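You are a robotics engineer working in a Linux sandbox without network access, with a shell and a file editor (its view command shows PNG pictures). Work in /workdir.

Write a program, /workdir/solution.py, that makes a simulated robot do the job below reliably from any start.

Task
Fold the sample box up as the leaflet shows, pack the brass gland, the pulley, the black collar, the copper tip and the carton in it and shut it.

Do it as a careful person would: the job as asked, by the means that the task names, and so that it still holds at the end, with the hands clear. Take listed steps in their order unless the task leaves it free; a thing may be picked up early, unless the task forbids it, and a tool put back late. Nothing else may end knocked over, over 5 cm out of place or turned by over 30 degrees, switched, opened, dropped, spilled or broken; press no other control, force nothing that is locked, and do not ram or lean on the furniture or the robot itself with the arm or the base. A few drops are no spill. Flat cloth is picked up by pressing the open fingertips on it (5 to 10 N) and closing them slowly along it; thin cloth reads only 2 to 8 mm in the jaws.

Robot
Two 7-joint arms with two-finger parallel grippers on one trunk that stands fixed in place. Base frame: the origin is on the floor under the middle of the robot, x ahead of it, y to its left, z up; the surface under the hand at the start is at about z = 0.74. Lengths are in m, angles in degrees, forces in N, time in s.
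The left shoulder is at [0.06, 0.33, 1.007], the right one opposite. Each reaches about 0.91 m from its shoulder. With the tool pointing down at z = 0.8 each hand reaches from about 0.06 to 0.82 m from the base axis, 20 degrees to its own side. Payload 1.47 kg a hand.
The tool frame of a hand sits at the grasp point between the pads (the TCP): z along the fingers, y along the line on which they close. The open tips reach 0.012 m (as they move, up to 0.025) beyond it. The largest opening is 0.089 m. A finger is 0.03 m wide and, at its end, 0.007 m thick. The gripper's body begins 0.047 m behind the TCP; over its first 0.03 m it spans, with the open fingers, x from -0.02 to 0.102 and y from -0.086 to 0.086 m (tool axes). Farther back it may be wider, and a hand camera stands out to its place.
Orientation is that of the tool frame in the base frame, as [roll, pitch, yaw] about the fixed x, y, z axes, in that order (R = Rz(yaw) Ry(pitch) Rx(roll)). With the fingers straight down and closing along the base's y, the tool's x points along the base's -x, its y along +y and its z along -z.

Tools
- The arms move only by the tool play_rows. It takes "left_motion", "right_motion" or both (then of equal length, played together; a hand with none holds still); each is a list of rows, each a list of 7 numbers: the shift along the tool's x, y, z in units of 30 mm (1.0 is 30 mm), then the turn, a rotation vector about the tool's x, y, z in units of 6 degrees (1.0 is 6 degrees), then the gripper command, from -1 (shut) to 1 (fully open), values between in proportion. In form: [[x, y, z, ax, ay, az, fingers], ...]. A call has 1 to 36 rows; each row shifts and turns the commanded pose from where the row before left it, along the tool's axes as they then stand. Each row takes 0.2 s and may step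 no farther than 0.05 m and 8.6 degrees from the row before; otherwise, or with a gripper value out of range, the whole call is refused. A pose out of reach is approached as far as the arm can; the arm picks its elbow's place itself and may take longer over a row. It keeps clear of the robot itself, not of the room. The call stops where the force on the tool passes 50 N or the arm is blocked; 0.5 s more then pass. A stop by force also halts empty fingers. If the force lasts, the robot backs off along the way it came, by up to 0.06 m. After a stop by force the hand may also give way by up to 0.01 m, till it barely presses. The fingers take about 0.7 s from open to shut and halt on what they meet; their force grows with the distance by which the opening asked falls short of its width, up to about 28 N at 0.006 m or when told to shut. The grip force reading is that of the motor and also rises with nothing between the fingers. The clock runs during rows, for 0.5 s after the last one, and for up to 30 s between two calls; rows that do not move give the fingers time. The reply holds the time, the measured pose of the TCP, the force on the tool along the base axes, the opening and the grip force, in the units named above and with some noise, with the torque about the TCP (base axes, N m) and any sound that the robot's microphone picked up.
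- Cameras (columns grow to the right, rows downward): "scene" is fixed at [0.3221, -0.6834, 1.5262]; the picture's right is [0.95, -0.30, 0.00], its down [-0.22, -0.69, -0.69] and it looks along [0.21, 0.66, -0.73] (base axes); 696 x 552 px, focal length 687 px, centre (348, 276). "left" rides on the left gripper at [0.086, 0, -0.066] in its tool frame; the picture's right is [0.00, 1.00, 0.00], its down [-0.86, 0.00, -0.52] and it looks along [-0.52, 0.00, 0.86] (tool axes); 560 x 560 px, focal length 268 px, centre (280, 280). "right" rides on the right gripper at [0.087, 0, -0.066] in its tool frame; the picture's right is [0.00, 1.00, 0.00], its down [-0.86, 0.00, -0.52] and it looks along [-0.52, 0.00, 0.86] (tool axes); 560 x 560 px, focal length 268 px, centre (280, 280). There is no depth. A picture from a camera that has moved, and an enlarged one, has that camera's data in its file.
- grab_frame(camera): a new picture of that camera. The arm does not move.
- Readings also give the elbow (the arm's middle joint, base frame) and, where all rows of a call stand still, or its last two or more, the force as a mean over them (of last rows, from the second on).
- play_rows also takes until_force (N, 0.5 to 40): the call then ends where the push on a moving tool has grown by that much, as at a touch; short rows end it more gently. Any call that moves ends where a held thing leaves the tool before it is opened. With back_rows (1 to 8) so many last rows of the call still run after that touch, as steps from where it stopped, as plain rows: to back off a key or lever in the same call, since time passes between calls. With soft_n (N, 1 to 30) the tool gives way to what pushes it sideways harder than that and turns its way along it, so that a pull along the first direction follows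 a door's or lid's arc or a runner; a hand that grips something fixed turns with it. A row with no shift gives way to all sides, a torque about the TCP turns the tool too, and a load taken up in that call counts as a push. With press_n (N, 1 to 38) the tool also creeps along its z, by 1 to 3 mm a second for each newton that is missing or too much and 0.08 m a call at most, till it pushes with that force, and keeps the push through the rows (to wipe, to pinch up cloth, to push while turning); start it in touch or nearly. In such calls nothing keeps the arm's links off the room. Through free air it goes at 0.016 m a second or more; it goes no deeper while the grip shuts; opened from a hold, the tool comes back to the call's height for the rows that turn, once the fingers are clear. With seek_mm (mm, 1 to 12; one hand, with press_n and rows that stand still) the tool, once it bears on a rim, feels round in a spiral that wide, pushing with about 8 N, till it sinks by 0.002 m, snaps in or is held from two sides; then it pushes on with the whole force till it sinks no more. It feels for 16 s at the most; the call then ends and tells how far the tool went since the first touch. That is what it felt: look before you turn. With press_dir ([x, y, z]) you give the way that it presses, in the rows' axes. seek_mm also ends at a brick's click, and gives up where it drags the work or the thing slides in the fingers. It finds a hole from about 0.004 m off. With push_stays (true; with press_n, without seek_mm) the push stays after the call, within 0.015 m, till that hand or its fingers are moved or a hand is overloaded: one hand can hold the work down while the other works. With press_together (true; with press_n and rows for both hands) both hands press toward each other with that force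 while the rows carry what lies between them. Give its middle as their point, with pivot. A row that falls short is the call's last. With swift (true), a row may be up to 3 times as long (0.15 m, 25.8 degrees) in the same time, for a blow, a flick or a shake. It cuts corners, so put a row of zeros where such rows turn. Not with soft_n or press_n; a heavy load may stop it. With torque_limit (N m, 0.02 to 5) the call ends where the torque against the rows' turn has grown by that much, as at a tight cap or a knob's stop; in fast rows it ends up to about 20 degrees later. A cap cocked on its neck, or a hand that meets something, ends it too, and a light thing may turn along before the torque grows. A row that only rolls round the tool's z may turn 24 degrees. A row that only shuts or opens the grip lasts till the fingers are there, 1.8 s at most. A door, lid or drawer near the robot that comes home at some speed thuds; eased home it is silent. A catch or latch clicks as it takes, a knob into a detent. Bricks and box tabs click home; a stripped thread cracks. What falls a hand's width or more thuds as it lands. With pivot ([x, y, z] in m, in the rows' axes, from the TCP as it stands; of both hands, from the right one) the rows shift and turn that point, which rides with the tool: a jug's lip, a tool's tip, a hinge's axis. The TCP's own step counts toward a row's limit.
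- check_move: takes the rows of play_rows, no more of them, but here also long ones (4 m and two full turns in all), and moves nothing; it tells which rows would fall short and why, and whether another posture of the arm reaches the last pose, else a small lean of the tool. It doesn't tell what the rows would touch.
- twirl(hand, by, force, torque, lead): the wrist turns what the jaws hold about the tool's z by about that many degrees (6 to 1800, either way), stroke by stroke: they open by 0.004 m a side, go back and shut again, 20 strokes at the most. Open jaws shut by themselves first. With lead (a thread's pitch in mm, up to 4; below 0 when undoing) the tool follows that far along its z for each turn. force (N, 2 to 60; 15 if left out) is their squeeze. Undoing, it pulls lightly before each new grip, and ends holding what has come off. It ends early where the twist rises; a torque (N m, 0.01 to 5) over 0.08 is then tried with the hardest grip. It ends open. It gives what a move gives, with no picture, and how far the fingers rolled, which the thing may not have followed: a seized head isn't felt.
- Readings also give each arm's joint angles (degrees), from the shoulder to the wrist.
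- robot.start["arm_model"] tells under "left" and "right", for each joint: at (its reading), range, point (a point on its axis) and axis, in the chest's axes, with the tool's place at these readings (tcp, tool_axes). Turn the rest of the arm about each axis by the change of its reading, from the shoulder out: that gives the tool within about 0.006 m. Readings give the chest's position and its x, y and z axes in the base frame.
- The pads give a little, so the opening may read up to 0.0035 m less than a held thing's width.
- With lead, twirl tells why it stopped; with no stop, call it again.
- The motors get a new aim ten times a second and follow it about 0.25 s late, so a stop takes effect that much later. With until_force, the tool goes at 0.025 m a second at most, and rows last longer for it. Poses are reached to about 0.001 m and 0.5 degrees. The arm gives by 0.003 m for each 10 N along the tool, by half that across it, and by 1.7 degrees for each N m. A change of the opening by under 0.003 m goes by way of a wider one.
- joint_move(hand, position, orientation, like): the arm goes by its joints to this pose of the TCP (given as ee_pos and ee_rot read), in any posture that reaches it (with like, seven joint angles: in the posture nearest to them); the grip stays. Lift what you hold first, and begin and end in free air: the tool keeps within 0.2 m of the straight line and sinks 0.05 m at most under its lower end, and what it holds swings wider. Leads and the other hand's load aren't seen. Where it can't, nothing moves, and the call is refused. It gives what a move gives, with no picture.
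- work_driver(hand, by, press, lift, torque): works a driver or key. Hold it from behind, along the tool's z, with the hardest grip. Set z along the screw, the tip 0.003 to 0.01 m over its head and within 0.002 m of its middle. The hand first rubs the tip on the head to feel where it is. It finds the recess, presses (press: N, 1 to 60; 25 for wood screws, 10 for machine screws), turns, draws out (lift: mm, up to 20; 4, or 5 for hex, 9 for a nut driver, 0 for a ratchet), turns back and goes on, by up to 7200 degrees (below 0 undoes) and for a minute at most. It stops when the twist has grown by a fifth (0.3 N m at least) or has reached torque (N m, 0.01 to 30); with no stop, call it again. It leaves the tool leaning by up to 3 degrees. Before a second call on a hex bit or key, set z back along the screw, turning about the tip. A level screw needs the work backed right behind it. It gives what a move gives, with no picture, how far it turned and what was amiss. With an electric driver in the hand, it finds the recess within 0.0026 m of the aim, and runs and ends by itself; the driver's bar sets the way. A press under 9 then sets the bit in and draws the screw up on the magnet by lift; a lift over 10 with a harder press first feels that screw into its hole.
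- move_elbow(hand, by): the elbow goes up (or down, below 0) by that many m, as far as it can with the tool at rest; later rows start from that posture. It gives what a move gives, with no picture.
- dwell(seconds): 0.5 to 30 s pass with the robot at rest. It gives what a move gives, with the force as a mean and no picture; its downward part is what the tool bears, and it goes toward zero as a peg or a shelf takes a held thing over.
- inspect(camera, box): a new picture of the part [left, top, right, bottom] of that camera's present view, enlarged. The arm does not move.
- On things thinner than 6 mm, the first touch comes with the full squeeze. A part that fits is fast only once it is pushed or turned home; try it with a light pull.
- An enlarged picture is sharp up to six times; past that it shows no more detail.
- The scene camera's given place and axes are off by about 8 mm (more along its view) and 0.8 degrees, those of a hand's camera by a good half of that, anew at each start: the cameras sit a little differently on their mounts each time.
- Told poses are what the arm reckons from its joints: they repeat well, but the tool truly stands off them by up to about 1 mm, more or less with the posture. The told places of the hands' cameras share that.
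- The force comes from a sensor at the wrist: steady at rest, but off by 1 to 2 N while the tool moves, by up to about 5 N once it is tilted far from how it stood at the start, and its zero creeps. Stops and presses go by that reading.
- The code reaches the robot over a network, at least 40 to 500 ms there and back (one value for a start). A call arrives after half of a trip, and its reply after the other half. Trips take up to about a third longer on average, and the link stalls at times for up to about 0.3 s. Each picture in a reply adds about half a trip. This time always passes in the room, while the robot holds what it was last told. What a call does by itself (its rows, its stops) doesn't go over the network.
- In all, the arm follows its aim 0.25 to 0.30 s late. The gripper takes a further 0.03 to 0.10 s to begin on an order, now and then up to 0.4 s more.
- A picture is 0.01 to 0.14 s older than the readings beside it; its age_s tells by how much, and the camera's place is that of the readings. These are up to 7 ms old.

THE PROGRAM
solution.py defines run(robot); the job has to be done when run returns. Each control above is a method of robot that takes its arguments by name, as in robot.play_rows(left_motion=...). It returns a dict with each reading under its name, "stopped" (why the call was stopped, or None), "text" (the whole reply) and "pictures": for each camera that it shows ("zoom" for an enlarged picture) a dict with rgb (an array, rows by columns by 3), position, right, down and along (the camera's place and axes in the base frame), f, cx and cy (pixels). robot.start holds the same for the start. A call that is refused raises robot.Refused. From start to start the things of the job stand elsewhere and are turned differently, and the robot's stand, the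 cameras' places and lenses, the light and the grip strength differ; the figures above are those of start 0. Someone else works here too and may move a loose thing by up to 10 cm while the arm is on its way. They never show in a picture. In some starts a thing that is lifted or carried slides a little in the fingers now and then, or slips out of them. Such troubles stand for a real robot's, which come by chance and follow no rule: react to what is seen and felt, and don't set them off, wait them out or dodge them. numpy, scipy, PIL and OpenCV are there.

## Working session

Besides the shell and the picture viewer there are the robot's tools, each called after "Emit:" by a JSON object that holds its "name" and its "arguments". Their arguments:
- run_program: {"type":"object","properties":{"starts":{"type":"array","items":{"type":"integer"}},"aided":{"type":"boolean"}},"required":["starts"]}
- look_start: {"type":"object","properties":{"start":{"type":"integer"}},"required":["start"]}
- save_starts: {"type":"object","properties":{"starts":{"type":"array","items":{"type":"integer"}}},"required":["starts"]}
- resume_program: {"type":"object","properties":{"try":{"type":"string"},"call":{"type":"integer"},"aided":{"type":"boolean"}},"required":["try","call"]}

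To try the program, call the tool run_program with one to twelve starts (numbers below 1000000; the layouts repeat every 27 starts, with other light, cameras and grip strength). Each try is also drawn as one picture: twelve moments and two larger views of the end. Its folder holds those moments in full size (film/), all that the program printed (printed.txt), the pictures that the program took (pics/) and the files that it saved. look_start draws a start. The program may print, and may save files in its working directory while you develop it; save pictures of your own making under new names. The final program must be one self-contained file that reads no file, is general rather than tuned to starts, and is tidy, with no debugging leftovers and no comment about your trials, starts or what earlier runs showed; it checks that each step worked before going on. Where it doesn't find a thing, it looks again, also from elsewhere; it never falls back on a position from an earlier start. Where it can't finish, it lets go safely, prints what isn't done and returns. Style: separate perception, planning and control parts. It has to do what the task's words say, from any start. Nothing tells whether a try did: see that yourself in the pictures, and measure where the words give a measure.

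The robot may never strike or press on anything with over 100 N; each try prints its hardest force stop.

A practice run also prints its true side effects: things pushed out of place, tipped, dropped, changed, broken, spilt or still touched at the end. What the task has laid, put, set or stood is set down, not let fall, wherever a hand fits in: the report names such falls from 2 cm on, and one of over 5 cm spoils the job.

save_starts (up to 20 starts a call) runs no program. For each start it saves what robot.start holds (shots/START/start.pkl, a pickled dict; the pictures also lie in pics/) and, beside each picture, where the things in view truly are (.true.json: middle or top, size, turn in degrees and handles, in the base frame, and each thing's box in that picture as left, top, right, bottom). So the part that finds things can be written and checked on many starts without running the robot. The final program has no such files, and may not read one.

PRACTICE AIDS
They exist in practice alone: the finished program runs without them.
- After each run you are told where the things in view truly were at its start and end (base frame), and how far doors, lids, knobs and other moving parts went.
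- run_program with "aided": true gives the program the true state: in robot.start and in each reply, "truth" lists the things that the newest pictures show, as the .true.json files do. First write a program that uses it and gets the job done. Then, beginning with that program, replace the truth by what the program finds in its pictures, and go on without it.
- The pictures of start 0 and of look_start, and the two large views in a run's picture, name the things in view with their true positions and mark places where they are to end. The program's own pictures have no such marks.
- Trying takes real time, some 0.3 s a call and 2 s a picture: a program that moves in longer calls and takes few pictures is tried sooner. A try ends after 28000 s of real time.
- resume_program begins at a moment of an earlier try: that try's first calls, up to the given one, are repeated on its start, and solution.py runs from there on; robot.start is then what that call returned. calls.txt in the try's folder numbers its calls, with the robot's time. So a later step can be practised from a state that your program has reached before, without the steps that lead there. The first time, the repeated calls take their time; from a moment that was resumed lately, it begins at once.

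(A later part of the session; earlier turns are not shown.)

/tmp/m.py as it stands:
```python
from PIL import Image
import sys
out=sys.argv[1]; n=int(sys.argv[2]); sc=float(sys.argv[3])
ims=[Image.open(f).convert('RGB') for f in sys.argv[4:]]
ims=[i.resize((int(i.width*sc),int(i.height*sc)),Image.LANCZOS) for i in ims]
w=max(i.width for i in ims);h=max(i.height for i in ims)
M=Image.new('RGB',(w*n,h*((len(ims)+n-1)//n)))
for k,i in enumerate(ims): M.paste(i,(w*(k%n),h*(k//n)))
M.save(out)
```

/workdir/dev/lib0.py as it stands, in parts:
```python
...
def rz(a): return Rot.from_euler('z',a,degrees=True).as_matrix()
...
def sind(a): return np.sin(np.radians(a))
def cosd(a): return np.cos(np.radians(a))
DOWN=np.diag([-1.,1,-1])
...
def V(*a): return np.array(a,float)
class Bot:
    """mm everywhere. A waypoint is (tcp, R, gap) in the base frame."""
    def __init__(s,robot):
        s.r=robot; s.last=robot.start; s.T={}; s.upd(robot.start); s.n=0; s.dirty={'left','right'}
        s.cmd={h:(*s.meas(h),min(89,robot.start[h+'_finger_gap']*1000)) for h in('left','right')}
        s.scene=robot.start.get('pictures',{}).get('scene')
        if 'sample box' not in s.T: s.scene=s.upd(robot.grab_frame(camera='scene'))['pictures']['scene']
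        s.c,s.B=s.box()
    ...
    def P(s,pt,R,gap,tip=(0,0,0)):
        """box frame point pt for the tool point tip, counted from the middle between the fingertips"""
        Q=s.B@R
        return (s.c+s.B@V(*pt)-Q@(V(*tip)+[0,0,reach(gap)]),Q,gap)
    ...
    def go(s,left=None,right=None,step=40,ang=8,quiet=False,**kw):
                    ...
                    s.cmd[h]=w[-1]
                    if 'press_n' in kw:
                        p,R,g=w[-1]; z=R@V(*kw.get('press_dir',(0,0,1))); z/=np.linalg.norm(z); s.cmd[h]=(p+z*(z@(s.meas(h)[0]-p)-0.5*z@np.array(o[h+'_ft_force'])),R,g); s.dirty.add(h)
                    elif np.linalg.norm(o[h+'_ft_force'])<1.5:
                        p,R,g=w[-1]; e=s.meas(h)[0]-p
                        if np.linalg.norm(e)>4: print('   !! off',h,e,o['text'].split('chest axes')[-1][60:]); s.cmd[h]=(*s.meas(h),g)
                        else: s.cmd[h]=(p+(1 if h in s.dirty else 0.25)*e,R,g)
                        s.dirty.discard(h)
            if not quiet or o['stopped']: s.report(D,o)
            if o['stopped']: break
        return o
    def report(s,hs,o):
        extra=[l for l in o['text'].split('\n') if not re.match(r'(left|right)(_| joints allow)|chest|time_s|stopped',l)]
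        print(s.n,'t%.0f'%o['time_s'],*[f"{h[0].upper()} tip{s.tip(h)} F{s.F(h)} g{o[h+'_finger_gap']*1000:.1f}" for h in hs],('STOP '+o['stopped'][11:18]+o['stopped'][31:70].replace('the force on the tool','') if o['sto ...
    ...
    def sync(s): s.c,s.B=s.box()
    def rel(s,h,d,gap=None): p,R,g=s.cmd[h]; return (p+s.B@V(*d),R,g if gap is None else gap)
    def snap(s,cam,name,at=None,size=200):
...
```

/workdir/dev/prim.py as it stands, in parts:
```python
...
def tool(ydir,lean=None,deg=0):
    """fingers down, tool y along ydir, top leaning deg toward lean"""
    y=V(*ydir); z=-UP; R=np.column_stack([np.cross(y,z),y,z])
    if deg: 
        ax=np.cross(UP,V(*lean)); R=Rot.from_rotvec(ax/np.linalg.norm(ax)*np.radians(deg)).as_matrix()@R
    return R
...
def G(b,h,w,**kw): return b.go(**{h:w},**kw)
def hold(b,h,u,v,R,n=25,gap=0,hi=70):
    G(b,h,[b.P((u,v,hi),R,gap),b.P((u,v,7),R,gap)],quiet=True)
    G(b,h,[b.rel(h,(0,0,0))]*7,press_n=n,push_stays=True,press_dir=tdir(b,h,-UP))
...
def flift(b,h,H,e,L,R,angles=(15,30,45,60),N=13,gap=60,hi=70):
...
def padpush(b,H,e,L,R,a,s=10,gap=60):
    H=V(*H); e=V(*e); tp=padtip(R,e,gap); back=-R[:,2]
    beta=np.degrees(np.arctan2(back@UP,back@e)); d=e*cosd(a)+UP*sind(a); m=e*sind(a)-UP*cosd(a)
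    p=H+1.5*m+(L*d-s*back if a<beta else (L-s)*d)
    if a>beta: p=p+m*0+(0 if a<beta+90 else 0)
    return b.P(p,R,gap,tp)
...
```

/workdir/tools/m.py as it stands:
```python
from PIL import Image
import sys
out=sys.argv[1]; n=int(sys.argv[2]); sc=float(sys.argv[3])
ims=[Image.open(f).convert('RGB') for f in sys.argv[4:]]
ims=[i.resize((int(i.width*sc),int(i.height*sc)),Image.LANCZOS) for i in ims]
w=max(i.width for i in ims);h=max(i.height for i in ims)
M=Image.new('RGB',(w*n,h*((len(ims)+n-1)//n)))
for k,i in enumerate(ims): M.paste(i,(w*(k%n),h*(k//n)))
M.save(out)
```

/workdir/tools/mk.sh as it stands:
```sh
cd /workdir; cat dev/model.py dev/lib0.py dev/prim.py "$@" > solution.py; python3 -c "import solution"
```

Emit:
{"name": "resume_program", "arguments": {"try": "015_start11", "call": 59, "aided": true}}

```text
start 11: the program ran to its end; ended at 144 s after 22 calls; force stops 0; side effects: sample box is still touched; picture: runs/016_start11/film.png
truly, at the start (base frame, m): sample box middle [0.503, 0.021, 0.741], turned -101.0 degrees; brass gland middle [0.526, 0.219, 0.753], turned -54.0 degrees; sample box inside top [0.505, 0.021, 0.743], turned -101.0 degrees; pulley middle [0.592, 0.441, 0.75], turned -177.0 degrees; black collar middle [0.609, 0.279, 0.749], turned 46.0 degrees; copper tip middle [0.416, -0.266, 0.755], turned 46.0 degrees; carton middle [0.558, -0.275, 0.751], turned 36.0 degrees; sample box right side middle [0.483, -0.086, 0.741], turned to 0.0 degrees (shut 90.0, open 0.0); sample box right front ear middle [0.39, -0.069, 0.741], turned to -0.0 degrees (shut 90.0, open 0.0); sample box right back ear middle [0.572, -0.103, 0.741], turned to 0.0 degrees (shut 90.0, open 0.0); sample box left front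 ear middle [0.43, 0.146, 0.741], turned to -0.0 degrees (shut 90.0, open 0.0); sample box left side middle [0.523, 0.128, 0.741], turned to 0.0 degrees (shut 90.0, open 0.0); sample box front wall middle [0.413, 0.038, 0.741], turned to -0.0 degrees (shut 90.0, open 0.0); sample box wall top middle [0.387, 0.043, 0.741], turned to -0.0 degrees (shut 90.0, open 0.0); sample box inner wall middle [0.362, 0.047, 0.741], turned to 0.0 degrees (shut 90.0, open 0.0); sample box back wall middle [0.593, 0.004, 0.741], turned to -0.0 degrees (shut 90.0, open 0.0)
truly, at the end (base frame, m): sample box middle [0.517, 0.018, 0.741], turned -100.0 degrees; brass gland middle [0.526, 0.219, 0.753], turned -54.0 degrees; sample box inside top [0.518, 0.018, 0.743], turned -100.0 degrees; pulley middle [0.592, 0.441, 0.75], turned -177.0 degrees; black collar middle [0.609, 0.279, 0.749], turned 46.0 degrees; copper tip middle [0.416, -0.266, 0.755], turned 46.0 degrees; carton middle [0.558, -0.275, 0.751], turned 36.0 degrees; sample box left side middle [0.534, 0.113, 0.762], turned to 64.2 degrees (shut 90.0, open 0.0); sample box left back ear middle [0.603, 0.078, 0.772], turned to 71.2 degrees (shut 90.0, open 0.0); sample box back wall middle [0.607, 0.001, 0.741], turned to 0.2 degrees (shut 90.0, open 0.0); sample box left front ear middle [0.453, 0.104, 0.773], turned to 65.0 degrees (shut 90.0, open 0.0); sample box right front ear middle [0.427, -0.039, 0.773], turned to 65.2 degrees (shut 90.0, open 0.0); sample box right side middle [0.499, -0.076, 0.762], turned to 65.3 degrees (shut 90.0, open 0.0); sample box front wall middle [0.426, 0.035, 0.742], turned to 0.1 degrees (shut 90.0, open 0.0); sample box right back ear middle [0.577, -0.069, 0.772], turned to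 69.1 degrees (shut 90.0, open 0.0); sample box wall top middle [0.401, 0.039, 0.742], turned to 2.7 degrees (shut 90.0, open 0.0)
truly, parts that move: sample box right side turns from 90 (shut) to 0 (open) degrees: 0 at the start, 0 to 133.9 on the way, 65.3 at the end; sample box right front ear turns from 90 (shut) to 0 (open) degrees: -0 at the start, -0 to 130 on the way, 65.2 at the end; sample box right back ear turns from 90 (shut) to 0 (open) degrees: 0 at the start, -0.1 to 137.1 on the way, 69.1 at the end; sample box left front ear turns from 90 (shut) to 0 (open) degrees: -0 at the start, -0 to 129.6 on the way, 65 at the end; sample box left side turns from 90 (shut) to 0 (open) degrees: 0 at the start, 0 to 134.1 on the way, 64.2 at the end; sample box front wall turns from 90 (shut) to 0 (open) degrees: -0 at the start, -0 to 7.7 on the way, 0.1 at the end; sample box wall top turns from 90 (shut) to 0 (open) degrees: -0 at the start, -0 to 11.5 on the way, 2.7 at the end; sample box inner wall turns from 90 (shut) to 0 (open) degrees: 0 at the start, -1.6 to 10.8 on the way, -1.6 at the end
camera dirs [ 1.  -0.  -0.2] [0. 1. 0.]
3 t121 L tip[17.6 38.8  4.6] F[-6.2  3.8 23.8] g0.0  ls=64 lbe=71 lfe=65 rfe=65 rbe=69 box(2,-2,0;0,0)
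5 t124 R tip[-141.2   -9.8    3.9] F[-0.2 -0.   0.1] g60.1 STOP row 3 ( changed by as muc ls=64 lbe=71 rfe=65 lfe=65 rbe=69 box(1,0,0;-0,0)
7 t126 R tip[-132.1  -10.1    3.9] F[-0.9 -0.2  0.7] g60.1 STOP row 5 ( changed by as muc ls=64 lbe=71 rfe=65 lfe=65 rbe=69 box(1,-1,0;0,0)
8 t128 R tip[-129.4   -9.9    3.8] F[-8.5 -1.7  3.3] g61.6  ls=64 lbe=71 rfe=65 lfe=65 rbe=69 box(3,-0,0;0,0)
  edge at [-159.3  -10.     1. ]
9 t129 R tip[-125.4  -11.4   17.2] F[-8.8 -1.7  0.4] g61.6  iw=5 wt=5 fw=4 ls=64 lbe=71 rfe=65 lfe=65 rbe=69 box(5,-1,0;1,0)
10 t131 R tip[-119.7  -11.2   33.3] F[-9.  -3.   1.5] g61.6  iw=11 wt=12 ls=64 fw=8 lbe=71 rfe=65 lfe=65 rbe=69 box(6,-1,0;0,0)
11 t132 R tip[-102.4   -9.6   51.7] F[ 0.1  0.1 -0.4] g60.1  ls=64 lbe=71 wt=3 iw=-2 rfe=65 lfe=65 rbe=69 box(6,-1,0;1,0)
12 t134 R tip[-74.5 -10.   56.3] F[-0.1  0.1 -0.5] g60.1  ls=64 lbe=71 rfe=65 wt=3 lfe=65 iw=-2 rbe=69 box(6,-1,0;1,0)
14 t136 R tip[-139.8  -10.1   17.8] F[ 0.1  0.2 -0.4] g60.1  iw=-2 wt=3 ls=64 lbe=71 rfe=65 lfe=65 rbe=69 box(6,-1,0;1,0)
15 t138 R tip[-63.3 -10.   85.4] F[ 0.1  0.1 -0.4] g60.1  ls=64 lbe=71 rfe=65 lfe=65 wt=3 iw=-2 rbe=69 box(6,-1,0;1,0)
   !! hands clearance 6
16 t139 R tip[-48.  -10.3  88.6] F[-0.1  0.2 -0.3] g60.1  ls=64 lbe=71 rfe=65 lfe=65 wt=3 rbe=69 rs=65 box(6,-1,0;0,0)
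   !! hands clearance 2
17 t140 R tip[-37.4 -10.3  89.8] F[-0.   0.1 -0.5] g60.1  ls=64 lbe=71 lfe=65 rfe=65 rbe=69 wt=3 rs=65 box(6,-1,0;0,0)
   !! hands clearance 1
18 t140 R tip[-27.7 -10.6  88.1] F[ 0.   0.  -0.4] g60.1  ls=64 lbe=71 lfe=65 rfe=65 rs=65 rbe=69 wt=3 box(6,-1,0;0,0)
   !! hands clearance 1
19 t141 R tip[-16.9 -10.6  86.3] F[-0.8 -1.1  0.2] g60.1  ls=64 lbe=71 lfe=65 rfe=65 rs=65 rbe=69 wt=3 box(6,-1,0;0,0)
   !! hands clearance 1
20 t142 R tip[ -9.2 -10.8  82.1] F[-3.  -2.6 -0.3] g60.1  ls=64 lbe=71 lfe=65 rfe=65 rs=65 rbe=69 wt=3 box(6,-1,0;0,0)
   !! hands clearance 0
21 t143 R tip[ -1.7 -10.   79.1] F[-7.1 -4.8  2.9] g60.5  ls=64 lbe=71 lfe=65 rfe=65 rs=65 rbe=69 wt=3 box(6,-1,0;0,0)
```

```bash
cd /workdir && cat >> dev/prim.py <<'EOF'
def chain(a,phi,d):
    """point on the outer face of the inner wall (u,w), its outward normal"""
    D=lambda x:V(-cosd(x),sind(x))
    p=V(-69.1,1.5)+44.9*D(a)+6.8*D(a+phi/2)+d*D(a+phi); n=D(a+phi-90)
    return p+1.5*n,n
EOF
cat > dev/e5.py <<'EOF'
def run(robot):
    b=Bot(robot)
    RH=tool((0,-1,0),(0.5,1,0),10); v=-47
    RL=lambda l:tool((1,0,0),(-1,0,0),l)
    RP=RL(6)
    b.go(left=[b.P((60,250,160),rz(90)@DOWN,0),b.P((40,120,130),rz(179)@DOWN,0),b.P((15,40,90),RH,0)],right=[b.P((-140,-200,150),RP,60),b.P((-140,v,90),RP,60)],quiet=True)
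    hold(b,'left',15,40,RH,32); b.sync()
    h='right'; H=(-117.4,v,1.5); e=V(-1,0,0); L=48.8
    flift(b,h,H,e,L,RP,angles=(15,30,45,60),N=11)
    b.snap('scene','g0',(-40,0,30),260)
    G(b,h,[b.rel(h,e*42)]); b.sync()
    b.snap('scene','g1',(-40,0,30),260)
    G(b,h,[b.P((-172,v,5),RP,60,(0,-30,0))])
    G(b,h,[padpush(b,H,e,L,RP,a) for a in np.arange(16,65,8)])
    def f1(a,phi,d,gap,l=6):
        p,n=chain(a,phi,d); return b.P((p[0],v,p[1]),RL(l),gap,(0,-gap/2,0))
    G(b,h,[f1(5,70,33,50),f1(10,75,33,45)])
    for a in (20,35,50,65,80,90):
        G(b,h,[f1(a,80+a/9,33,30)])
    b.snap('scene','g2',(-40,0,30),260)
EOF
sh tools/mk.sh dev/e5.py
```

```text
(no output)
```

Emit:
{"name": "resume_program", "arguments": {"try": "015_start11", "call": 59, "aided": true}}

```text
start 11: the program ran to its end; ended at 146 s after 25 calls; force stops 0; side effects: sample box is still touched; picture: runs/017_start11/film.png
truly, at the start (base frame, m): sample box middle [0.503, 0.021, 0.741], turned -101.0 degrees; brass gland middle [0.526, 0.219, 0.753], turned -54.0 degrees; sample box inside top [0.505, 0.021, 0.743], turned -101.0 degrees; pulley middle [0.592, 0.441, 0.75], turned -177.0 degrees; black collar middle [0.609, 0.279, 0.749], turned 46.0 degrees; copper tip middle [0.416, -0.266, 0.755], turned 46.0 degrees; carton middle [0.558, -0.275, 0.751], turned 36.0 degrees; sample box right side middle [0.483, -0.086, 0.741], turned to 0.0 degrees (shut 90.0, open 0.0); sample box right front ear middle [0.39, -0.069, 0.741], turned to -0.0 degrees (shut 90.0, open 0.0); sample box right back ear middle [0.572, -0.103, 0.741], turned to 0.0 degrees (shut 90.0, open 0.0); sample box left front ear middle [0.43, 0.146, 0.741], turned to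 -0.0 degrees (shut 90.0, open 0.0); sample box left side middle [0.523, 0.128, 0.741], turned to 0.0 degrees (shut 90.0, open 0.0); sample box front wall middle [0.413, 0.038, 0.741], turned to -0.0 degrees (shut 90.0, open 0.0); sample box wall top middle [0.387, 0.043, 0.741], turned to -0.0 degrees (shut 90.0, open 0.0); sample box inner wall middle [0.362, 0.047, 0.741], turned to 0.0 degrees (shut 90.0, open 0.0); sample box back wall middle [0.593, 0.004, 0.741], turned to -0.0 degrees (shut 90.0, open 0.0)
truly, at the end (base frame, m): sample box middle [0.524, 0.016, 0.741], turned -98.0 degrees; brass gland middle [0.526, 0.219, 0.753], turned -54.0 degrees; sample box inside top [0.526, 0.015, 0.743], turned -98.0 degrees; pulley middle [0.592, 0.441, 0.75], turned -177.0 degrees; black collar middle [0.609, 0.279, 0.749], turned 46.0 degrees; copper tip middle [0.416, -0.266, 0.755], turned 46.0 degrees; carton middle [0.558, -0.275, 0.751], turned 36.0 degrees; sample box left side middle [0.537, 0.111, 0.762], turned to 64.2 degrees (shut 90.0, open 0.0); sample box left back ear middle [0.607, 0.079, 0.772], turned to 71.2 degrees (shut 90.0, open 0.0); sample box right front ear middle [0.437, -0.046, 0.773], turned to 65.3 degrees (shut 90.0, open 0.0); sample box right side middle [0.51, -0.08, 0.762], turned to 63.0 degrees (shut 90.0, open 0.0); sample box back wall middle [0.615, 0.003, 0.741], turned to 0.2 degrees (shut 90.0, open 0.0); sample box left front ear middle [0.457, 0.099, 0.773], turned to 65.0 degrees (shut 90.0, open 0.0); sample box right back ear middle [0.587, -0.069, 0.772], turned to 69.1 degrees (shut 90.0, open 0.0); sample box front wall middle [0.433, 0.029, 0.742], turned to -0.0 degrees (shut 90.0, open 0.0); sample box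 wall top middle [0.407, 0.032, 0.742], turned to 1.8 degrees (shut 90.0, open 0.0)
truly, parts that move: sample box right side turns from 90 (shut) to 0 (open) degrees: 0 at the start, 0 to 63 on the way, 63 at the end; sample box right front ear turns from 90 (shut) to 0 (open) degrees: -0 at the start, -0 to 86.5 on the way, 65.3 at the end; sample box right back ear turns from 90 (shut) to 0 (open) degrees: 0 at the start, 0 to 69.2 on the way, 69.1 at the end; sample box left front ear turns from 90 (shut) to 0 (open) degrees: -0 at the start, -0 to 65 on the way, 65 at the end; sample box left side turns from 90 (shut) to 0 (open) degrees: 0 at the start, 0 to 64.2 on the way, 64.2 at the end; sample box front wall turns from 90 (shut) to 0 (open) degrees: -0 at the start, -0.2 to 3.8 on the way, -0 at the end; sample box wall top turns from 90 (shut) to 0 (open) degrees: -0 at the start, -0 to 14.5 on the way, 1.8 at the end; sample box inner wall turns from 90 (shut) to 0 (open) degrees: 0 at the start, 0 to 35.2 on the way, 30.3 at the end
3 t120 L tip[18.9 38.6  2.5] F[-9.6  5.1 31.4] g0.0  ls=64 lbe=71 lfe=65 rfe=65 rbe=69 box(4,-2,0;0,0)
5 t122 R tip[-143.3  -46.8    4.1] F[0.1 0.  0. ] g60.1 STOP row 3 ( changed by as muc ls=64 lbe=71 rfe=65 lfe=65 rbe=69 box(1,0,0;0,0)
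7 t125 R tip[-134.9  -46.6    3.9] F[ 0.1 -0.2 -0.4] g60.1 STOP row 5 ( changed by as muc ls=64 lbe=71 rfe=65 lfe=65 rbe=69 box(2,-1,0;0,0)
8 t127 R tip[-131.   -47.4    3.8] F[-9.6 -2.1  3.3] g61.9  ls=64 lbe=71 rfe=67 lfe=65 rbe=69 box(4,-0,0;1,0)
  edge at [-160.8  -47.6    0.9]
9 t128 R tip[-130.5  -48.7    4.9] F[-0.7 -0.4 -0.2] g60.1 STOP row 3 (the held thing left the tool; the comma iw=1 ls=64 wt=1 lbe=71 rfe=65 lfe=65 rbe=69 box(5,-1,0;1,0)
10 t130 R tip[-125.7  -50.4   11.8] F[-11.7  -4.1   0.2] g61.9  iw=4 ls=64 wt=4 lbe=71 rfe=66 fw=1 lfe=65 rbe=69 box(7,-1,0;2,0)
11 t131 R tip[-123.8  -50.8   15.6] F[-2.4 -0.6 -0.3] g60.5 STOP row 4 (the held thing left the tool; the comma iw=4 ls=64 wt=4 lbe=71 rfe=65 fw=4 lfe=65 rbe=69 box(10,-0,0;2,0)
12 t132 R tip[-118.5  -52.4   16.8] F[-15.7  -4.9   2.4] g63.4  iw=8 ls=64 wt=8 rfe=69 lbe=71 lfe=65 rbe=69 box(11,-1,0;3,0)
14 t134 R tip[-122.9  -51.2   18.7] F[-1.6  0.3 -0.9] g60.1 STOP row 2 (the held thing left the tool; the comma ls=64 lbe=71 rfe=67 fw=1 lfe=65 rbe=69 box(12,-1,0;3,0)
16 t135 R tip[-139.3  -46.9    8.6] F[ 0.2  0.3 -0.5] g60.1  ls=64 lbe=71 rfe=65 fw=1 lfe=65 rbe=69 box(0,0,0;-0,0)
17 t138 R tip[-116.6  -47.7   40.7] F[-12.5  -4.7   9.6] g62.6  ls=64 rfe=85 lbe=71 iw=35 wt=14 lfe=65 rbe=69 box(0,0,0;0,0)
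18 t140 R tip[-101.1  -48.3   48.9] F[-0.4  0.1 -0.4] g47.2 STOP row 2 (the held thing left the tool; the comma ls=64 rfe=86 lbe=71 iw=30 wt=2 lfe=65 rs=63 box(0,0,0;0,0)
19 t141 R tip[-94.1 -47.4  57.3] F[ 0.   0.  -0.4] g29.9  ls=64 rfe=66 lbe=71 iw=30 wt=2 lfe=65 rs=63 box(0,0,0;0,0)
20 t142 R tip[-77.6 -46.7  64.8] F[-0.   0.1 -0.4] g29.9  ls=64 rfe=65 lbe=71 lfe=65 wt=2 iw=30 rs=63 box(0,0,0;0,0)
21 t142 R tip[-60.9 -47.2  68.1] F[-0.1  0.2 -0.5] g29.9  ls=64 lbe=71 rfe=65 lfe=65 rs=63 wt=2 iw=30 box(0,0,0;0,0)
   !! hands clearance 5
22 t144 R tip[-42.5 -47.   66.9] F[ 0.1  0.1 -0.6] g29.9  ls=64 lbe=71 rfe=65 rs=63 lfe=65 wt=2 iw=30 box(0,0,0;0,0)
   !! hands clearance 1
23 t144 R tip[-26.2 -47.5  60.7] F[ 0.1  0.3 -0.3] g29.9  ls=64 lbe=71 rfe=65 rs=63 lfe=65 rbe=69 wt=2 box(0,0,0;0,0)
   !! hands clearance 1
24 t146 R tip[-17.1 -46.8  54. ] F[ 1.  -1.8  0.7] g29.9  ls=64 lbe=71 rs=63 rfe=65 lfe=65 rbe=69 wt=2 box(0,0,0;0,0)
```

```bash
cd /workdir && sed -n 60,90p runs/017_start11/calls.txt | cut -c1-400; python3 tools/m.py /tmp/a.png 3 0.6 runs/017_start11/g0.png runs/017_start11/g1.png runs/017_start11/g2.png
```

```text
60 116.6 s play_rows
61 117.8 s play_rows
62 119.9 s play_rows
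63 121.2 s play_rows
64 122.5 s play_rows
65 123.4 s play_rows
66 125.2 s play_rows
67 126.9 s play_rows
68 128.1 s play_rows
69 129.6 s play_rows
70 131.0 s play_rows
71 132.5 s play_rows
72 132.6 s inspect
73 134.0 s play_rows
74 134.2 s inspect
75 135.4 s play_rows
76 138.0 s play_rows
77 139.6 s play_rows
78 140.6 s play_rows
79 141.6 s play_rows
80 142.4 s play_rows
81 143.5 s play_rows
82 144.3 s play_rows
83 146.2 s play_rows
84 146.3 s inspect
```

View /tmp/a.png

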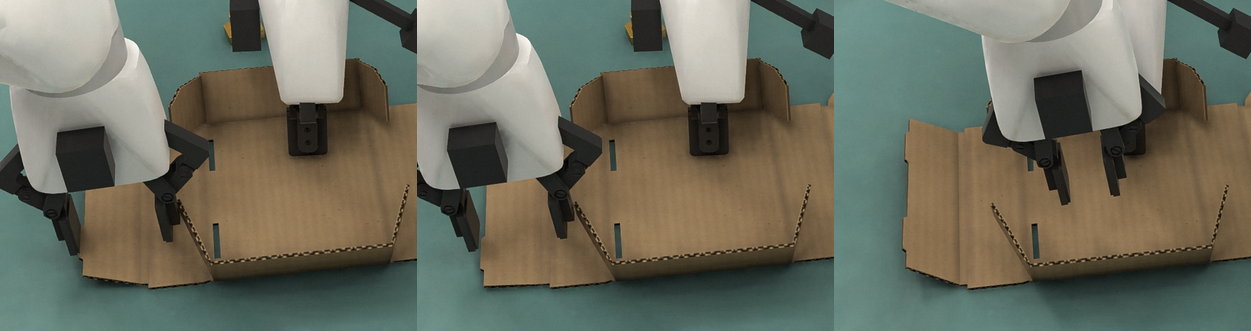

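```bash
cd /workdir && python3 - <<'EOF'
s=open('dev/lib0.py').read()
s=s.replace("""            if not quiet or o['stopped']: s.report(D,o)
""","""            if o['stopped'] and 'held thing' in o['stopped']: print(o['stopped'])
            if not quiet or o['stopped']: s.report(('left','right') if s.both else D,o)
""").replace("s.n=0; s.dirty","s.n=0; s.both=False; s.dirty")
open('dev/lib0.py','w').write(s)
EOF
cat > dev/e5.py <<'EOF'
def run(robot):
    b=Bot(robot); b.both=True
    RH=tool((0,-1,0),(1,0,0),16); v=0
    RL=lambda l:tool((1,0,0),(-1,0,0),l)
    RP=RL(6)
    b.go(left=[b.P((60,250,160),rz(90)@DOWN,0),b.P((40,120,130),rz(179)@DOWN,50),b.P((30,0,90),RH,50)],right=[b.P((-140,-200,150),RP,60),b.P((-140,v,90),RP,60)],quiet=True)
    hold(b,'left',30,0,RH,30,gap=50); b.sync()
    h='right'; H=(-117.4,v,1.5); e=V(-1,0,0); L=45.8
    flift(b,h,H,e,L,RP,angles=(15,30,45,60),N=12)
    b.snap('scene','g0',(-40,0,30),260)
    G(b,h,[b.rel(h,e*42)]); b.sync()
    b.snap('scene','g1',(-40,0,30),260)
EOF
sh tools/mk.sh dev/e5.py
```

```text
(no output)
```

Emit:
{"name": "resume_program", "arguments": {"try": "015_start11", "call": 59, "aided": true}}

```text
start 11: the program ran to its end; ended at 136 s after 15 calls; force stops 0; side effects: sample box is still touched; picture: runs/018_start11/film.png
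truly, at the start (base frame, m): sample box middle [0.503, 0.021, 0.741], turned -101.0 degrees; brass gland middle [0.526, 0.219, 0.753], turned -54.0 degrees; sample box inside top [0.505, 0.021, 0.743], turned -101.0 degrees; pulley middle [0.592, 0.441, 0.75], turned -177.0 degrees; black collar middle [0.609, 0.279, 0.749], turned 46.0 degrees; copper tip middle [0.416, -0.266, 0.755], turned 46.0 degrees; carton middle [0.558, -0.275, 0.751], turned 36.0 degrees; sample box right side middle [0.483, -0.086, 0.741], turned to 0.0 degrees (shut 90.0, open 0.0); sample box right front ear middle [0.39, -0.069, 0.741], turned to -0.0 degrees (shut 90.0, open 0.0); sample box right back ear middle [0.572, -0.103, 0.741], turned to 0.0 degrees (shut 90.0, open 0.0); sample box left front ear middle [0.43, 0.146, 0.741], turned to -0.0 degrees (shut 90.0, open 0.0); sample box left side middle [0.523, 0.128, 0.741], turned to 0.0 degrees (shut 90.0, open 0.0); sample box front wall middle [0.413, 0.038, 0.741], turned to -0.0 degrees (shut 90.0, open 0.0); sample box wall top middle [0.387, 0.043, 0.741], turned to -0.0 degrees (shut 90.0, open 0.0); sample box inner wall middle [0.362, 0.047, 0.741], turned to 0.0 degrees (shut 90.0, open 0.0); sample box back wall middle [0.593, 0.004, 0.741], turned to -0.0 degrees (shut 90.0, open 0.0)
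truly, at the end (base frame, m): sample box middle [0.518, 0.018, 0.741], turned -101.0 degrees; brass gland middle [0.526, 0.219, 0.753], turned -54.0 degrees; sample box inside top [0.52, 0.017, 0.743], turned -101.0 degrees; pulley middle [0.592, 0.441, 0.75], turned -177.0 degrees; black collar middle [0.609, 0.279, 0.749], turned 46.0 degrees; copper tip middle [0.416, -0.266, 0.755], turned 46.0 degrees; carton middle [0.558, -0.275, 0.751], turned 36.0 degrees; sample box inner wall middle [0.38, 0.044, 0.751], turned to 17.5 degrees (shut 90.0, open 0.0); sample box back wall middle [0.609, 0.0, 0.741], turned to 0.3 degrees (shut 90.0, open 0.0); sample box wall top middle [0.403, 0.04, 0.742], turned to 6.8 degrees (shut 90.0, open 0.0); sample box front wall middle [0.428, 0.035, 0.741], turned to -0.1 degrees (shut 90.0, open 0.0); sample box left back ear middle [0.605, 0.077, 0.772], turned to 71.2 degrees (shut 90.0, open 0.0); sample box right back ear middle [0.578, -0.069, 0.772], turned to 69.1 degrees (shut 90.0, open 0.0); sample box left side middle [0.537, 0.112, 0.762], turned to 64.2 degrees (shut 90.0, open 0.0); sample box right side middle [0.5, -0.077, 0.762], turned to 65.3 degrees (shut 90.0, open 0.0); sample box left front ear middle [0.456, 0.104, 0.773], turned to 64.8 degrees (shut 90.0, open 0.0)
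truly, parts that move: sample box right side turns from 90 (shut) to 0 (open) degrees: 0 at the start, 0 to 65.3 on the way, 65.3 at the end; sample box right front ear turns from 90 (shut) to 0 (open) degrees: -0 at the start, -0 to 65.2 on the way, 65 at the end; sample box right back ear turns from 90 (shut) to 0 (open) degrees: 0 at the start, 0 to 69.2 on the way, 69.1 at the end; sample box left front ear turns from 90 (shut) to 0 (open) degrees: -0 at the start, -0 to 65 on the way, 64.8 at the end; sample box left side turns from 90 (shut) to 0 (open) degrees: 0 at the start, 0 to 64.2 on the way, 64.2 at the end; sample box front wall turns from 90 (shut) to 0 (open) degrees: -0 at the start, -0.1 to 2.3 on the way, -0.1 at the end; sample box wall top turns from 90 (shut) to 0 (open) degrees: -0 at the start, -0 to 22.4 on the way, 6.8 at the end; sample box inner wall turns from 90 (shut) to 0 (open) degrees: 0 at the start, 0 to 43.1 on the way, 17.5 at the end
3 t121 L tip[32.2 -2.3  5.4] F[-9.1  3.4 29.1] g52.9 R tip[-139.4    0.5   90.7] F[ 0.1  0.  -0.4] g60.1  rbe=69 lbe=71 rs=65 ls=64 lfe=65 box(3,-1,0;0,0)
5 t124 L tip[29.4 -1.   5.4] F[-7.5  2.6 28.6] g52.9 R tip[-141.3   -0.5    4.1] F[ 0.1  0.1 -0.3] g60.1 STOP row 3 ( changed by as muc rbe=69 lbe=71 lfe=65 rfe=65 rs=65 box(0,0,0;0,0)
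7 t126 L tip[30.4 -1.1  5. ] F[-5.8  2.8 29.4] g52.9 R tip[-132.4    0.     4. ] F[-0.4 -0.3  0.2] g60.1 STOP row 5 ( changed by as muc rbe=69 lbe=71 lfe=65 rfe=65 rs=65 box(1,-1,0;-0,0)
8 t128 L tip[32.8 -0.9  5. ] F[-2.1  3.1 29.4] g53.3 R tip[-129.     0.5    3.8] F[-9.9 -1.8  2.9] g61.9  rbe=69 lbe=71 lfe=65 rfe=65 rs=65 box(3,-1,0;0,0)
  edge at [-158.8    0.2    0.9]
9 t130 L tip[34.2 -0.9  5. ] F[-1.   3.2 30.2] g53.3 R tip[-126.2    0.9   13.2] F[-10.8  -1.8   0.3] g61.9  iw=4 wt=4 fw=2 lbe=71 rbe=69 lfe=65 rfe=65 rs=65 box(5,-1,0;-0,0)
10 t131 L tip[35.2 -1.   4.7] F[ 1.4  2.4 29. ] g53.3 R tip[-121.     0.4   25.7] F[-12.3  -1.3   2.5] g62.3  iw=12 wt=12 fw=2 lbe=71 rbe=69 lfe=65 rfe=65 ls=64 box(6,-1,0;-0,0)
11 t132 L tip[35.6 -0.9  4.7] F[ 2.3  2.2 28.6] g53.3 R tip[-112.4    0.6   35.9] F[-11.1  -3.    4.9] g62.3  iw=22 wt=22 lbe=71 rbe=69 lfe=65 rfe=65 ls=64 box(6,-1,0;-0,0)
12 t134 L tip[35.9 -0.9  4.9] F[ 2.2  2.4 28.8] g53.3 R tip[-100.3    0.7   45. ] F[-8.3 -3.5  8. ] g61.9  iw=43 wt=22 lbe=71 lfe=65 rbe=69 rfe=65 ls=64 box(6,-1,0;-0,0)
14 t136 L tip[35.9 -0.9  4.9] F[ 2.2  2.2 29.2] g53.3 R tip[-136.6   -0.1   42. ] F[ 0.2  0.  -0.2] g60.1  iw=18 wt=7 lbe=71 rbe=69 ls=64 rs=65 lfe=65 box(6,-1,0;-0,0)
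```

```bash
cd /workdir && python3 - <<'EOF'
s=open('dev/prim.py').read()
s=s[:s.index('def chain')]+'''def chain(a,phi,d,wt=None):
    """point on the outer face of the inner wall (u,w), its outward normal"""
    D=lambda x:V(-cosd(x),sind(x))
    if wt is None: wt=max(min(phi/2,18),phi-125)
    p=V(-69.1,1.5)+44.9*D(a)+6.8*D(a+wt)+d*D(a+phi); n=D(a+phi-90)
    return p+1.5*n,n
RL=lambda l:tool((1,0,0),(-1,0,0),l)
'''
open('dev/prim.py','w').write(s)
EOF
tail -2 runs/018_start11/calls.txt
cat > dev/e6.py <<'EOF'
def run(robot):
    b=Bot(robot); v=0; h='right'
    def edge(a,phi,gap,s=13,l=6):
        p,n=chain(a,phi,42.4); return b.P((p[0]+s*sind(l),v,p[1]-s*cosd(l)),RL(l),gap,(0,-gap/2,0))
    def f1(a,phi,d,gap,l=6):
        p,n=chain(a,phi,d); return b.P((p[0],v,p[1]),RL(l),gap,(0,-gap/2,0))
    w=edge(0,24,60)
    G(b,h,[(w[0]-b.B@V(8,0,0),*w[1:]),w])
    G(b,h,[edge(0,p,60) for p in (32,40,48,56)])
    G(b,h,[edge(0,p,50) for p in (64,72,78)])
    for a in (8,16,25,35,50,65,80,90):
        G(b,h,[f1(a,76+a/7,29,max(30,50-a))])
    b.snap('scene','g2',(-40,0,30),260)
EOF
sh tools/mk.sh dev/e6.py
```

```text
73 135.6 s play_rows
74 135.8 s inspect
```

Emit:
{"name": "resume_program", "arguments": {"try": "018_start11", "call": 74, "aided": true}}

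```text
start 11: the program ran to its end; ended at 149 s after 13 calls; force stops 0; side effects: sample box is still touched; sample box inner is still touched; picture: runs/019_start11/film.png
truly, at the start (base frame, m): sample box middle [0.503, 0.021, 0.741], turned -101.0 degrees; brass gland middle [0.526, 0.219, 0.753], turned -54.0 degrees; sample box inside top [0.505, 0.021, 0.743], turned -101.0 degrees; pulley middle [0.592, 0.441, 0.75], turned -177.0 degrees; black collar middle [0.609, 0.279, 0.749], turned 46.0 degrees; copper tip middle [0.416, -0.266, 0.755], turned 46.0 degrees; carton middle [0.558, -0.275, 0.751], turned 36.0 degrees; sample box right side middle [0.483, -0.086, 0.741], turned to 0.0 degrees (shut 90.0, open 0.0); sample box right front ear middle [0.39, -0.069, 0.741], turned to -0.0 degrees (shut 90.0, open 0.0); sample box right back ear middle [0.572, -0.103, 0.741], turned to 0.0 degrees (shut 90.0, open 0.0); sample box left front ear middle [0.43, 0.146, 0.741], turned to -0.0 degrees (shut 90.0, open 0.0); sample box left side middle [0.523, 0.128, 0.741], turned to 0.0 degrees (shut 90.0, open 0.0); sample box front wall middle [0.413, 0.038, 0.741], turned to -0.0 degrees (shut 90.0, open 0.0); sample box wall top middle [0.387, 0.043, 0.741], turned to -0.0 degrees (shut 90.0, open 0.0); sample box inner wall middle [0.362, 0.047, 0.741], turned to 0.0 degrees (shut 90.0, open 0.0); sample box back wall middle [0.593, 0.004, 0.741], turned to -0.0 degrees (shut 90.0, open 0.0)
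truly, at the end (base frame, m): sample box middle [0.519, 0.018, 0.741], turned -101.0 degrees; brass gland middle [0.526, 0.219, 0.753], turned -54.0 degrees; sample box inside top [0.52, 0.017, 0.743], turned -101.0 degrees; pulley middle [0.592, 0.441, 0.75], turned -177.0 degrees; black collar middle [0.609, 0.279, 0.749], turned 46.0 degrees; copper tip middle [0.416, -0.266, 0.755], turned 46.0 degrees; carton middle [0.558, -0.275, 0.751], turned 36.0 degrees; sample box inner wall middle [0.474, 0.026, 0.805], turned to 34.3 degrees (shut 90.0, open 0.0); sample box wall top middle [0.455, 0.03, 0.79], turned to 18.1 degrees (shut 90.0, open 0.0); sample box back wall middle [0.609, 0.0, 0.741], turned to 0.4 degrees (shut 90.0, open 0.0); sample box front wall middle [0.452, 0.03, 0.764], turned to 93.6 degrees (shut 90.0, open 0.0); sample box left back ear middle [0.605, 0.077, 0.772], turned to 71.2 degrees (shut 90.0, open 0.0); sample box right back ear middle [0.578, -0.071, 0.772], turned to 69.1 degrees (shut 90.0, open 0.0); sample box left front ear middle [0.476, 0.099, 0.774], turned to 107.9 degrees (shut 90.0, open 0.0); sample box right front ear middle [0.449, -0.043, 0.774], turned to 107.8 degrees (shut 90.0, open 0.0); sample box left side middle [0.537, 0.113, 0.762], turned to 63.1 degrees (shut 90.0, open 0.0)
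truly, parts that move: sample box right side turns from 90 (shut) to 0 (open) degrees: 0 at the start, 0 to 65.3 on the way, 65.3 at the end; sample box right front ear turns from 90 (shut) to 0 (open) degrees: -0 at the start, -0 to 107.8 on the way, 107.8 at the end; sample box right back ear turns from 90 (shut) to 0 (open) degrees: 0 at the start, 0 to 69.2 on the way, 69.1 at the end; sample box left front ear turns from 90 (shut) to 0 (open) degrees: -0 at the start, -0 to 107.9 on the way, 107.9 at the end; sample box left side turns from 90 (shut) to 0 (open) degrees: 0 at the start, 0 to 64.2 on the way, 63.1 at the end; sample box front wall turns from 90 (shut) to 0 (open) degrees: -0 at the start, -0.1 to 93.6 on the way, 93.6 at the end; sample box wall top turns from 90 (shut) to 0 (open) degrees: -0 at the start, -0 to 22.4 on the way, 18.1 at the end; sample box inner wall turns from 90 (shut) to 0 (open) degrees: 0 at the start, 0 to 43.1 on the way, 34.3 at the end
1 t137 R tip[-128.5    0.1    8.8] F[-1.2 -0.1  0. ] g60.1  iw=17 wt=7 lbe=71 rbe=69 lfe=65 rfe=65 ls=64 box(0,0,0;-0,0)
2 t139 R tip[-115.6    0.2   28.9] F[-4.  -0.3  0.7] g60.8  iw=33 wt=16 fw=3 lbe=71 rbe=69 lfe=65 rfe=65 ls=64 box(0,0,0;-0,0)
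3 t140 R tip[-106.8    0.8   35.2] F[-4.1  0.1  1.2] g50.4  iw=43 wt=22 fw=7 lfe=65 rfe=65 lbe=71 rbe=69 ls=64 box(0,0,0;-0,0)
4 t141 R tip[-103.9   -0.1   41.7] F[-2.6  1.3 -1. ] g42.1  iw=42 wt=22 fw=15 lbe=71 lfe=65 rbe=69 rfe=65 ls=64 box(0,0,0;-0,0)
5 t142 R tip[-101.4   -0.    48.9] F[-3.5 -0.2  0.1] g34.9  iw=39 wt=21 fw=23 lbe=71 rbe=69 lfe=65 rfe=65 ls=64 box(0,0,0;-0,0)
6 t144 R tip[-95.4  -0.2  55.9] F[-3.7 -0.3  0.1] g30.2  iw=40 wt=21 fw=32 lbe=71 rbe=69 lfe=65 rfe=65 ls=64 box(0,0,0;-0,0)
7 t145 R tip[-85.    0.1  61.8] F[-3.5 -0.1  1.2] g30.2  iw=40 wt=22 fw=42 lbe=71 rbe=69 lfe=65 rfe=65 ls=64 box(0,0,0;-0,0)
8 t146 R tip[-67.4   0.   67.7] F[-3.4 -1.2  3.8] g30.2  iw=42 wt=22 fw=57 lbe=71 rbe=69 lfe=71 rfe=71 ls=61 box(0,0,0;-0,0)
   !! hands clearance 3
9 t146 R tip[-49.    0.5  69.3] F[-2.8 -2.   4.4] g29.9  iw=41 wt=22 fw=73 lbe=71 rbe=69 lfe=86 rfe=85 ls=61 box(0,0,0;-0,0)
   !! hands clearance 0
10 t147 R tip[-39.    4.5  68.7] F[-15.7  -2.9  12.4] g28.8  iw=37 wt=20 fw=85 lbe=71 rbe=69 lfe=97 rfe=97 ls=62 box(0,0,0;-0,0)
   !! hands clearance 0
11 t149 R tip[-32.2   7.4  67.1] F[-24.6  -5.3  18.4] g28.4  iw=34 wt=18 fw=94 lbe=71 rbe=69 lfe=108 rfe=108 ls=63 box(0,0,0;-0,0)
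```

```bash
cd /workdir && cat >> dev/prim.py <<'EOF'
def c_edge(b,a,phi,gap,s=11,l=6,v=0):
    p,n=chain(a,phi,42.4); return b.P((p[0]+s*sind(l),v,p[1]-s*cosd(l)),RL(l),gap,(0,-gap/2,0))
def c_f(b,k,a,phi,d,gap,l=6,v=0,wt=None):
    p,n=chain(a,phi,d,wt); return b.P((p[0],v,p[1]),RL(l),gap,(0,k*gap/2,0))
EOF
cat > dev/e5.py <<'EOF'
def run(robot):
    b=Bot(robot)
    RH=tool((-1,0,0),(1,0,0),25); v=0
    RP=RL(6)
    b.go(left=[b.P((60,200,160),RH,0),b.P((35,0,90),RH,0)],right=[b.P((-140,-200,150),RP,60),b.P((-140,v,90),RP,60)],quiet=True)
    hold(b,'left',35,0,RH,30); b.sync()
    h='right'; H=(-117.4,v,1.5); e=V(-1,0,0); L=45.8
    flift(b,h,H,e,L,RP,angles=(15,30,45,60),N=12)
    G(b,h,[b.rel(h,e*42)]); b.sync()
    w=c_edge(b,0,24,60)
    G(b,h,[(w[0]-b.B@V(8,0,0),*w[1:]),w])
    G(b,h,[c_edge(b,p/16,p,60) for p in (32,40,48,56)])
    G(b,h,[c_edge(b,p/16,p,50) for p in (64,72,78)])
    for a,p in ((10,80),(20,81),(35,84),(50,90),(65,95),(75,100),(85,102)):
        G(b,h,[c_f(b,-1,a,p,31,max(24,50-a))])
    b.snap('scene','g0',(-40,0,30),260)
    G(b,h,[c_f(b,-1,85,102,31,g) for g in (20,16,12,8,4,0,0)])
    G(b,h,[c_f(b,1,88,82,31,0,0)])
    G(b,h,[c_f(b,1,88,82,31,g,0) for g in (4,8,12,16,20,24,28,32,36,40,44,44)])
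    b.snap('scene','g1',(-40,0,30),260)
    for p in (95,110,125,140,150,160,170):
        q,n=chain(90,p,31)
        G(b,h,[c_f(b,1,90,p,31,q[0]+np.interp(p,(95,150),(80,71)),0)])
    b.snap('scene','g2',(-40,0,30),260)
EOF
sh tools/mk.sh dev/e5.py
```

```text
(no output)
```

Emit:
{"name": "resume_program", "arguments": {"try": "015_start11", "call": 59, "aided": true}}

```text
start 11: the program ran to its end; ended at 160 s after 36 calls; force stops 0; side effects: none; picture: runs/020_start11/film.png
truly, at the start (base frame, m): sample box middle [0.503, 0.021, 0.741], turned -101.0 degrees; brass gland middle [0.526, 0.219, 0.753], turned -54.0 degrees; sample box inside top [0.505, 0.021, 0.743], turned -101.0 degrees; pulley middle [0.592, 0.441, 0.75], turned -177.0 degrees; black collar middle [0.609, 0.279, 0.749], turned 46.0 degrees; copper tip middle [0.416, -0.266, 0.755], turned 46.0 degrees; carton middle [0.558, -0.275, 0.751], turned 36.0 degrees; sample box right side middle [0.483, -0.086, 0.741], turned to 0.0 degrees (shut 90.0, open 0.0); sample box right front ear middle [0.39, -0.069, 0.741], turned to -0.0 degrees (shut 90.0, open 0.0); sample box right back ear middle [0.572, -0.103, 0.741], turned to 0.0 degrees (shut 90.0, open 0.0); sample box left front ear middle [0.43, 0.146, 0.741], turned to -0.0 degrees (shut 90.0, open 0.0); sample box left side middle [0.523, 0.128, 0.741], turned to 0.0 degrees (shut 90.0, open 0.0); sample box front wall middle [0.413, 0.038, 0.741], turned to -0.0 degrees (shut 90.0, open 0.0); sample box wall top middle [0.387, 0.043, 0.741], turned to -0.0 degrees (shut 90.0, open 0.0); sample box inner wall middle [0.362, 0.047, 0.741], turned to 0.0 degrees (shut 90.0, open 0.0); sample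 box back wall middle [0.593, 0.004, 0.741], turned to -0.0 degrees (shut 90.0, open 0.0)
truly, at the end (base frame, m): sample box middle [0.533, 0.017, 0.742], turned -101.0 degrees; brass gland middle [0.526, 0.219, 0.753], turned -54.0 degrees; sample box inside top [0.535, 0.017, 0.743], turned -101.0 degrees; pulley middle [0.592, 0.441, 0.75], turned -177.0 degrees; black collar middle [0.609, 0.279, 0.749], turned 46.0 degrees; copper tip middle [0.416, -0.266, 0.755], turned 46.0 degrees; carton middle [0.558, -0.275, 0.751], turned 36.0 degrees; sample box front wall middle [0.443, 0.034, 0.742], turned to -0.0 degrees (shut 90.0, open 0.0); sample box left back ear middle [0.619, 0.077, 0.772], turned to 71.0 degrees (shut 90.0, open 0.0); sample box wall top middle [0.417, 0.039, 0.742], turned to -0.0 degrees (shut 90.0, open 0.0); sample box left front ear middle [0.47, 0.103, 0.773], turned to 64.6 degrees (shut 90.0, open 0.0); sample box right front ear middle [0.443, -0.04, 0.773], turned to 64.8 degrees (shut 90.0, open 0.0); sample box left side middle [0.551, 0.112, 0.762], turned to 64.2 degrees (shut 90.0, open 0.0); sample box inner wall middle [0.392, 0.044, 0.742], turned to 0.1 degrees (shut 90.0, open 0.0); sample box back wall middle [0.623, 0.001, 0.742], turned to 0.0 degrees (shut 90.0, open 0.0); sample box right side middle [0.515, -0.077, 0.762], turned to 65.3 degrees (shut 90.0, open 0.0)
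truly, parts that move: sample box right side turns from 90 (shut) to 0 (open) degrees: 0 at the start, 0 to 65.3 on the way, 65.3 at the end; sample box right front ear turns from 90 (shut) to 0 (open) degrees: -0 at the start, -0 to 65.2 on the way, 64.8 at the end; sample box right back ear turns from 90 (shut) to 0 (open) degrees: 0 at the start, 0 to 69.2 on the way, 68.8 at the end; sample box left front ear turns from 90 (shut) to 0 (open) degrees: -0 at the start, -0 to 65 on the way, 64.6 at the end; sample box left side turns from 90 (shut) to 0 (open) degrees: 0 at the start, 0 to 64.2 on the way, 64.2 at the end; sample box front wall turns from 90 (shut) to 0 (open) degrees: -0 at the start, -0.1 to 0.3 on the way, -0 at the end; sample box wall top turns from 90 (shut) to 0 (open) degrees: -0 at the start, -0 to 0.1 on the way, -0 at the end; sample box inner wall turns from 90 (shut) to 0 (open) degrees: 0 at the start, 0 to 0.1 on the way, 0.1 at the end
tip[-129.5   -0.1    9.8] F[ 0.1  0.1 -0.5] g60.1  lbe=71 ls=64 lfe=65 rfe=65 rbe=69 box(-3,-1,1;-0,0)
15 t136 R tip[-111.7    0.4   35.1] F[ 0.1  0.  -0.4] g60.1  lbe=71 ls=64 lfe=65 rfe=65 rbe=69 box(-3,-1,1;-0,0)
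16 t138 R tip[-100.6    0.2   41.7] F[ 0.   0.  -0.5] g50.0  lbe=71 ls=64 lfe=65 rfe=65 rbe=69 box(-3,-1,1;-0,0)
17 t139 R tip[-100.5   -0.2   45.9] F[-0.   0.2 -0.4] g40.0  lbe=71 ls=64 rfe=65 lfe=65 rbe=69 box(-3,-1,1;-0,0)
18 t140 R tip[-97.7   0.3  53.3] F[ 0.   0.  -0.3] g29.9  lbe=71 ls=64 lfe=65 rfe=65 rbe=69 box(-3,-1,1;-0,0)
19 t141 R tip[-84.5   0.2  61.6] F[-0.1  0.1 -0.4] g24.1  lbe=71 ls=64 lfe=65 rfe=65 rbe=69 box(-3,-1,1;-0,0)
20 t142 R tip[-65.5   0.2  65.2] F[-0.2  0.3 -0.4] g24.1  lbe=71 ls=64 lfe=65 rfe=65 rbe=69 box(-3,-1,1;-0,0)
   !! hands clearance 1
21 t143 R tip[-48.5  -0.2  62.3] F[-0.   0.2 -0.5] g24.1  lbe=71 ls=64 rfe=65 lfe=65 rbe=69 rs=65 box(-3,-1,1;0,0)
   !! hands clearance 1
22 t144 R tip[-37.9  -0.3  57.7] F[-0.2  0.2 -0.1] g24.1  lbe=71 ls=64 rfe=65 lfe=65 rs=65 rbe=69 box(-3,-1,1;0,0)
   !! hands clearance 0
23 t144 R tip[-32.    2.6  53.8] F[-6.9 -0.5  3.1] g24.1  lbe=71 ls=64 lfe=65 rfe=65 rs=65 rbe=69 box(-3,-1,1;0,0)
   !! hands clearance 0
25 t147 R tip[-40.7   0.6  50.9] F[ 0.1  0.1 -0.4] g0.0  lbe=71 ls=64 lfe=65 rfe=65 rs=65 rbe=69 box(-3,-1,1;0,0)
   !! hands clearance 0
26 t148 R tip[-42.5   0.6  58.4] F[-7.2 -0.5 -1.1] g0.0  lbe=71 ls=64 lfe=65 rfe=65 rs=65 rbe=69 box(-3,-1,1;0,0)
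   !! hands clearance 1
27 t151 R tip[-60.5  -0.3  60.1] F[ 0.2 -0.2 -0.3] g43.9  lbe=71 ls=64 rfe=65 lfe=65 rbe=69 box(-3,-1,1;-0,0)
   !! hands clearance 1
29 t153 R tip[-57.7  -0.3  51.8] F[ 0.1 -0.2 -0.2] g43.9  lbe=71 ls=64 rfe=65 lfe=65 rs=65 box(-3,-1,1;0,0)
   !! hands clearance 1
30 t154 R tip[-57.4   0.3  43.7] F[ 0.2 -0.3 -0.4] g40.0  lbe=71 ls=64 lfe=65 rfe=65 rs=65 box(-3,-1,1;0,0)
   !! hands clearance 2
31 t154 R tip[-57.3   0.3  35.8] F[ 0.1  0.  -0.4] g33.8  lbe=71 ls=64 lfe=65 rfe=65 rs=65 box(-3,-1,1;0,0)
   !! hands clearance 7
32 t156 R tip[-59.    0.1  29.9] F[ 0.  -0.1 -0.3] g26.6  lbe=71 ls=64 lfe=65 rfe=65 rs=65 box(-3,-1,1;0,0)
   !! hands clearance 9
33 t157 R tip[-60.3  -0.2  26.4] F[ 0.  -0.2 -0.1] g20.9  lbe=71 rfe=65 lfe=65 ls=64 rs=65 box(-3,-1,1;0,0)
   !! hands clearance 11
34 t159 R tip[-61.5   0.1  23. ] F[ 0.  -0.1 -0.4] g18.0  lbe=71 lfe=65 rfe=65 ls=64 rs=65 box(-3,-1,1;0,0)
35 t160 R tip[-63.8   0.1  21. ] F[-0.1 -0.2 -0.2] g13.0  lbe=71 lfe=65 rfe=65 ls=64 rs=65 box(-3,-1,1;0,0)
```

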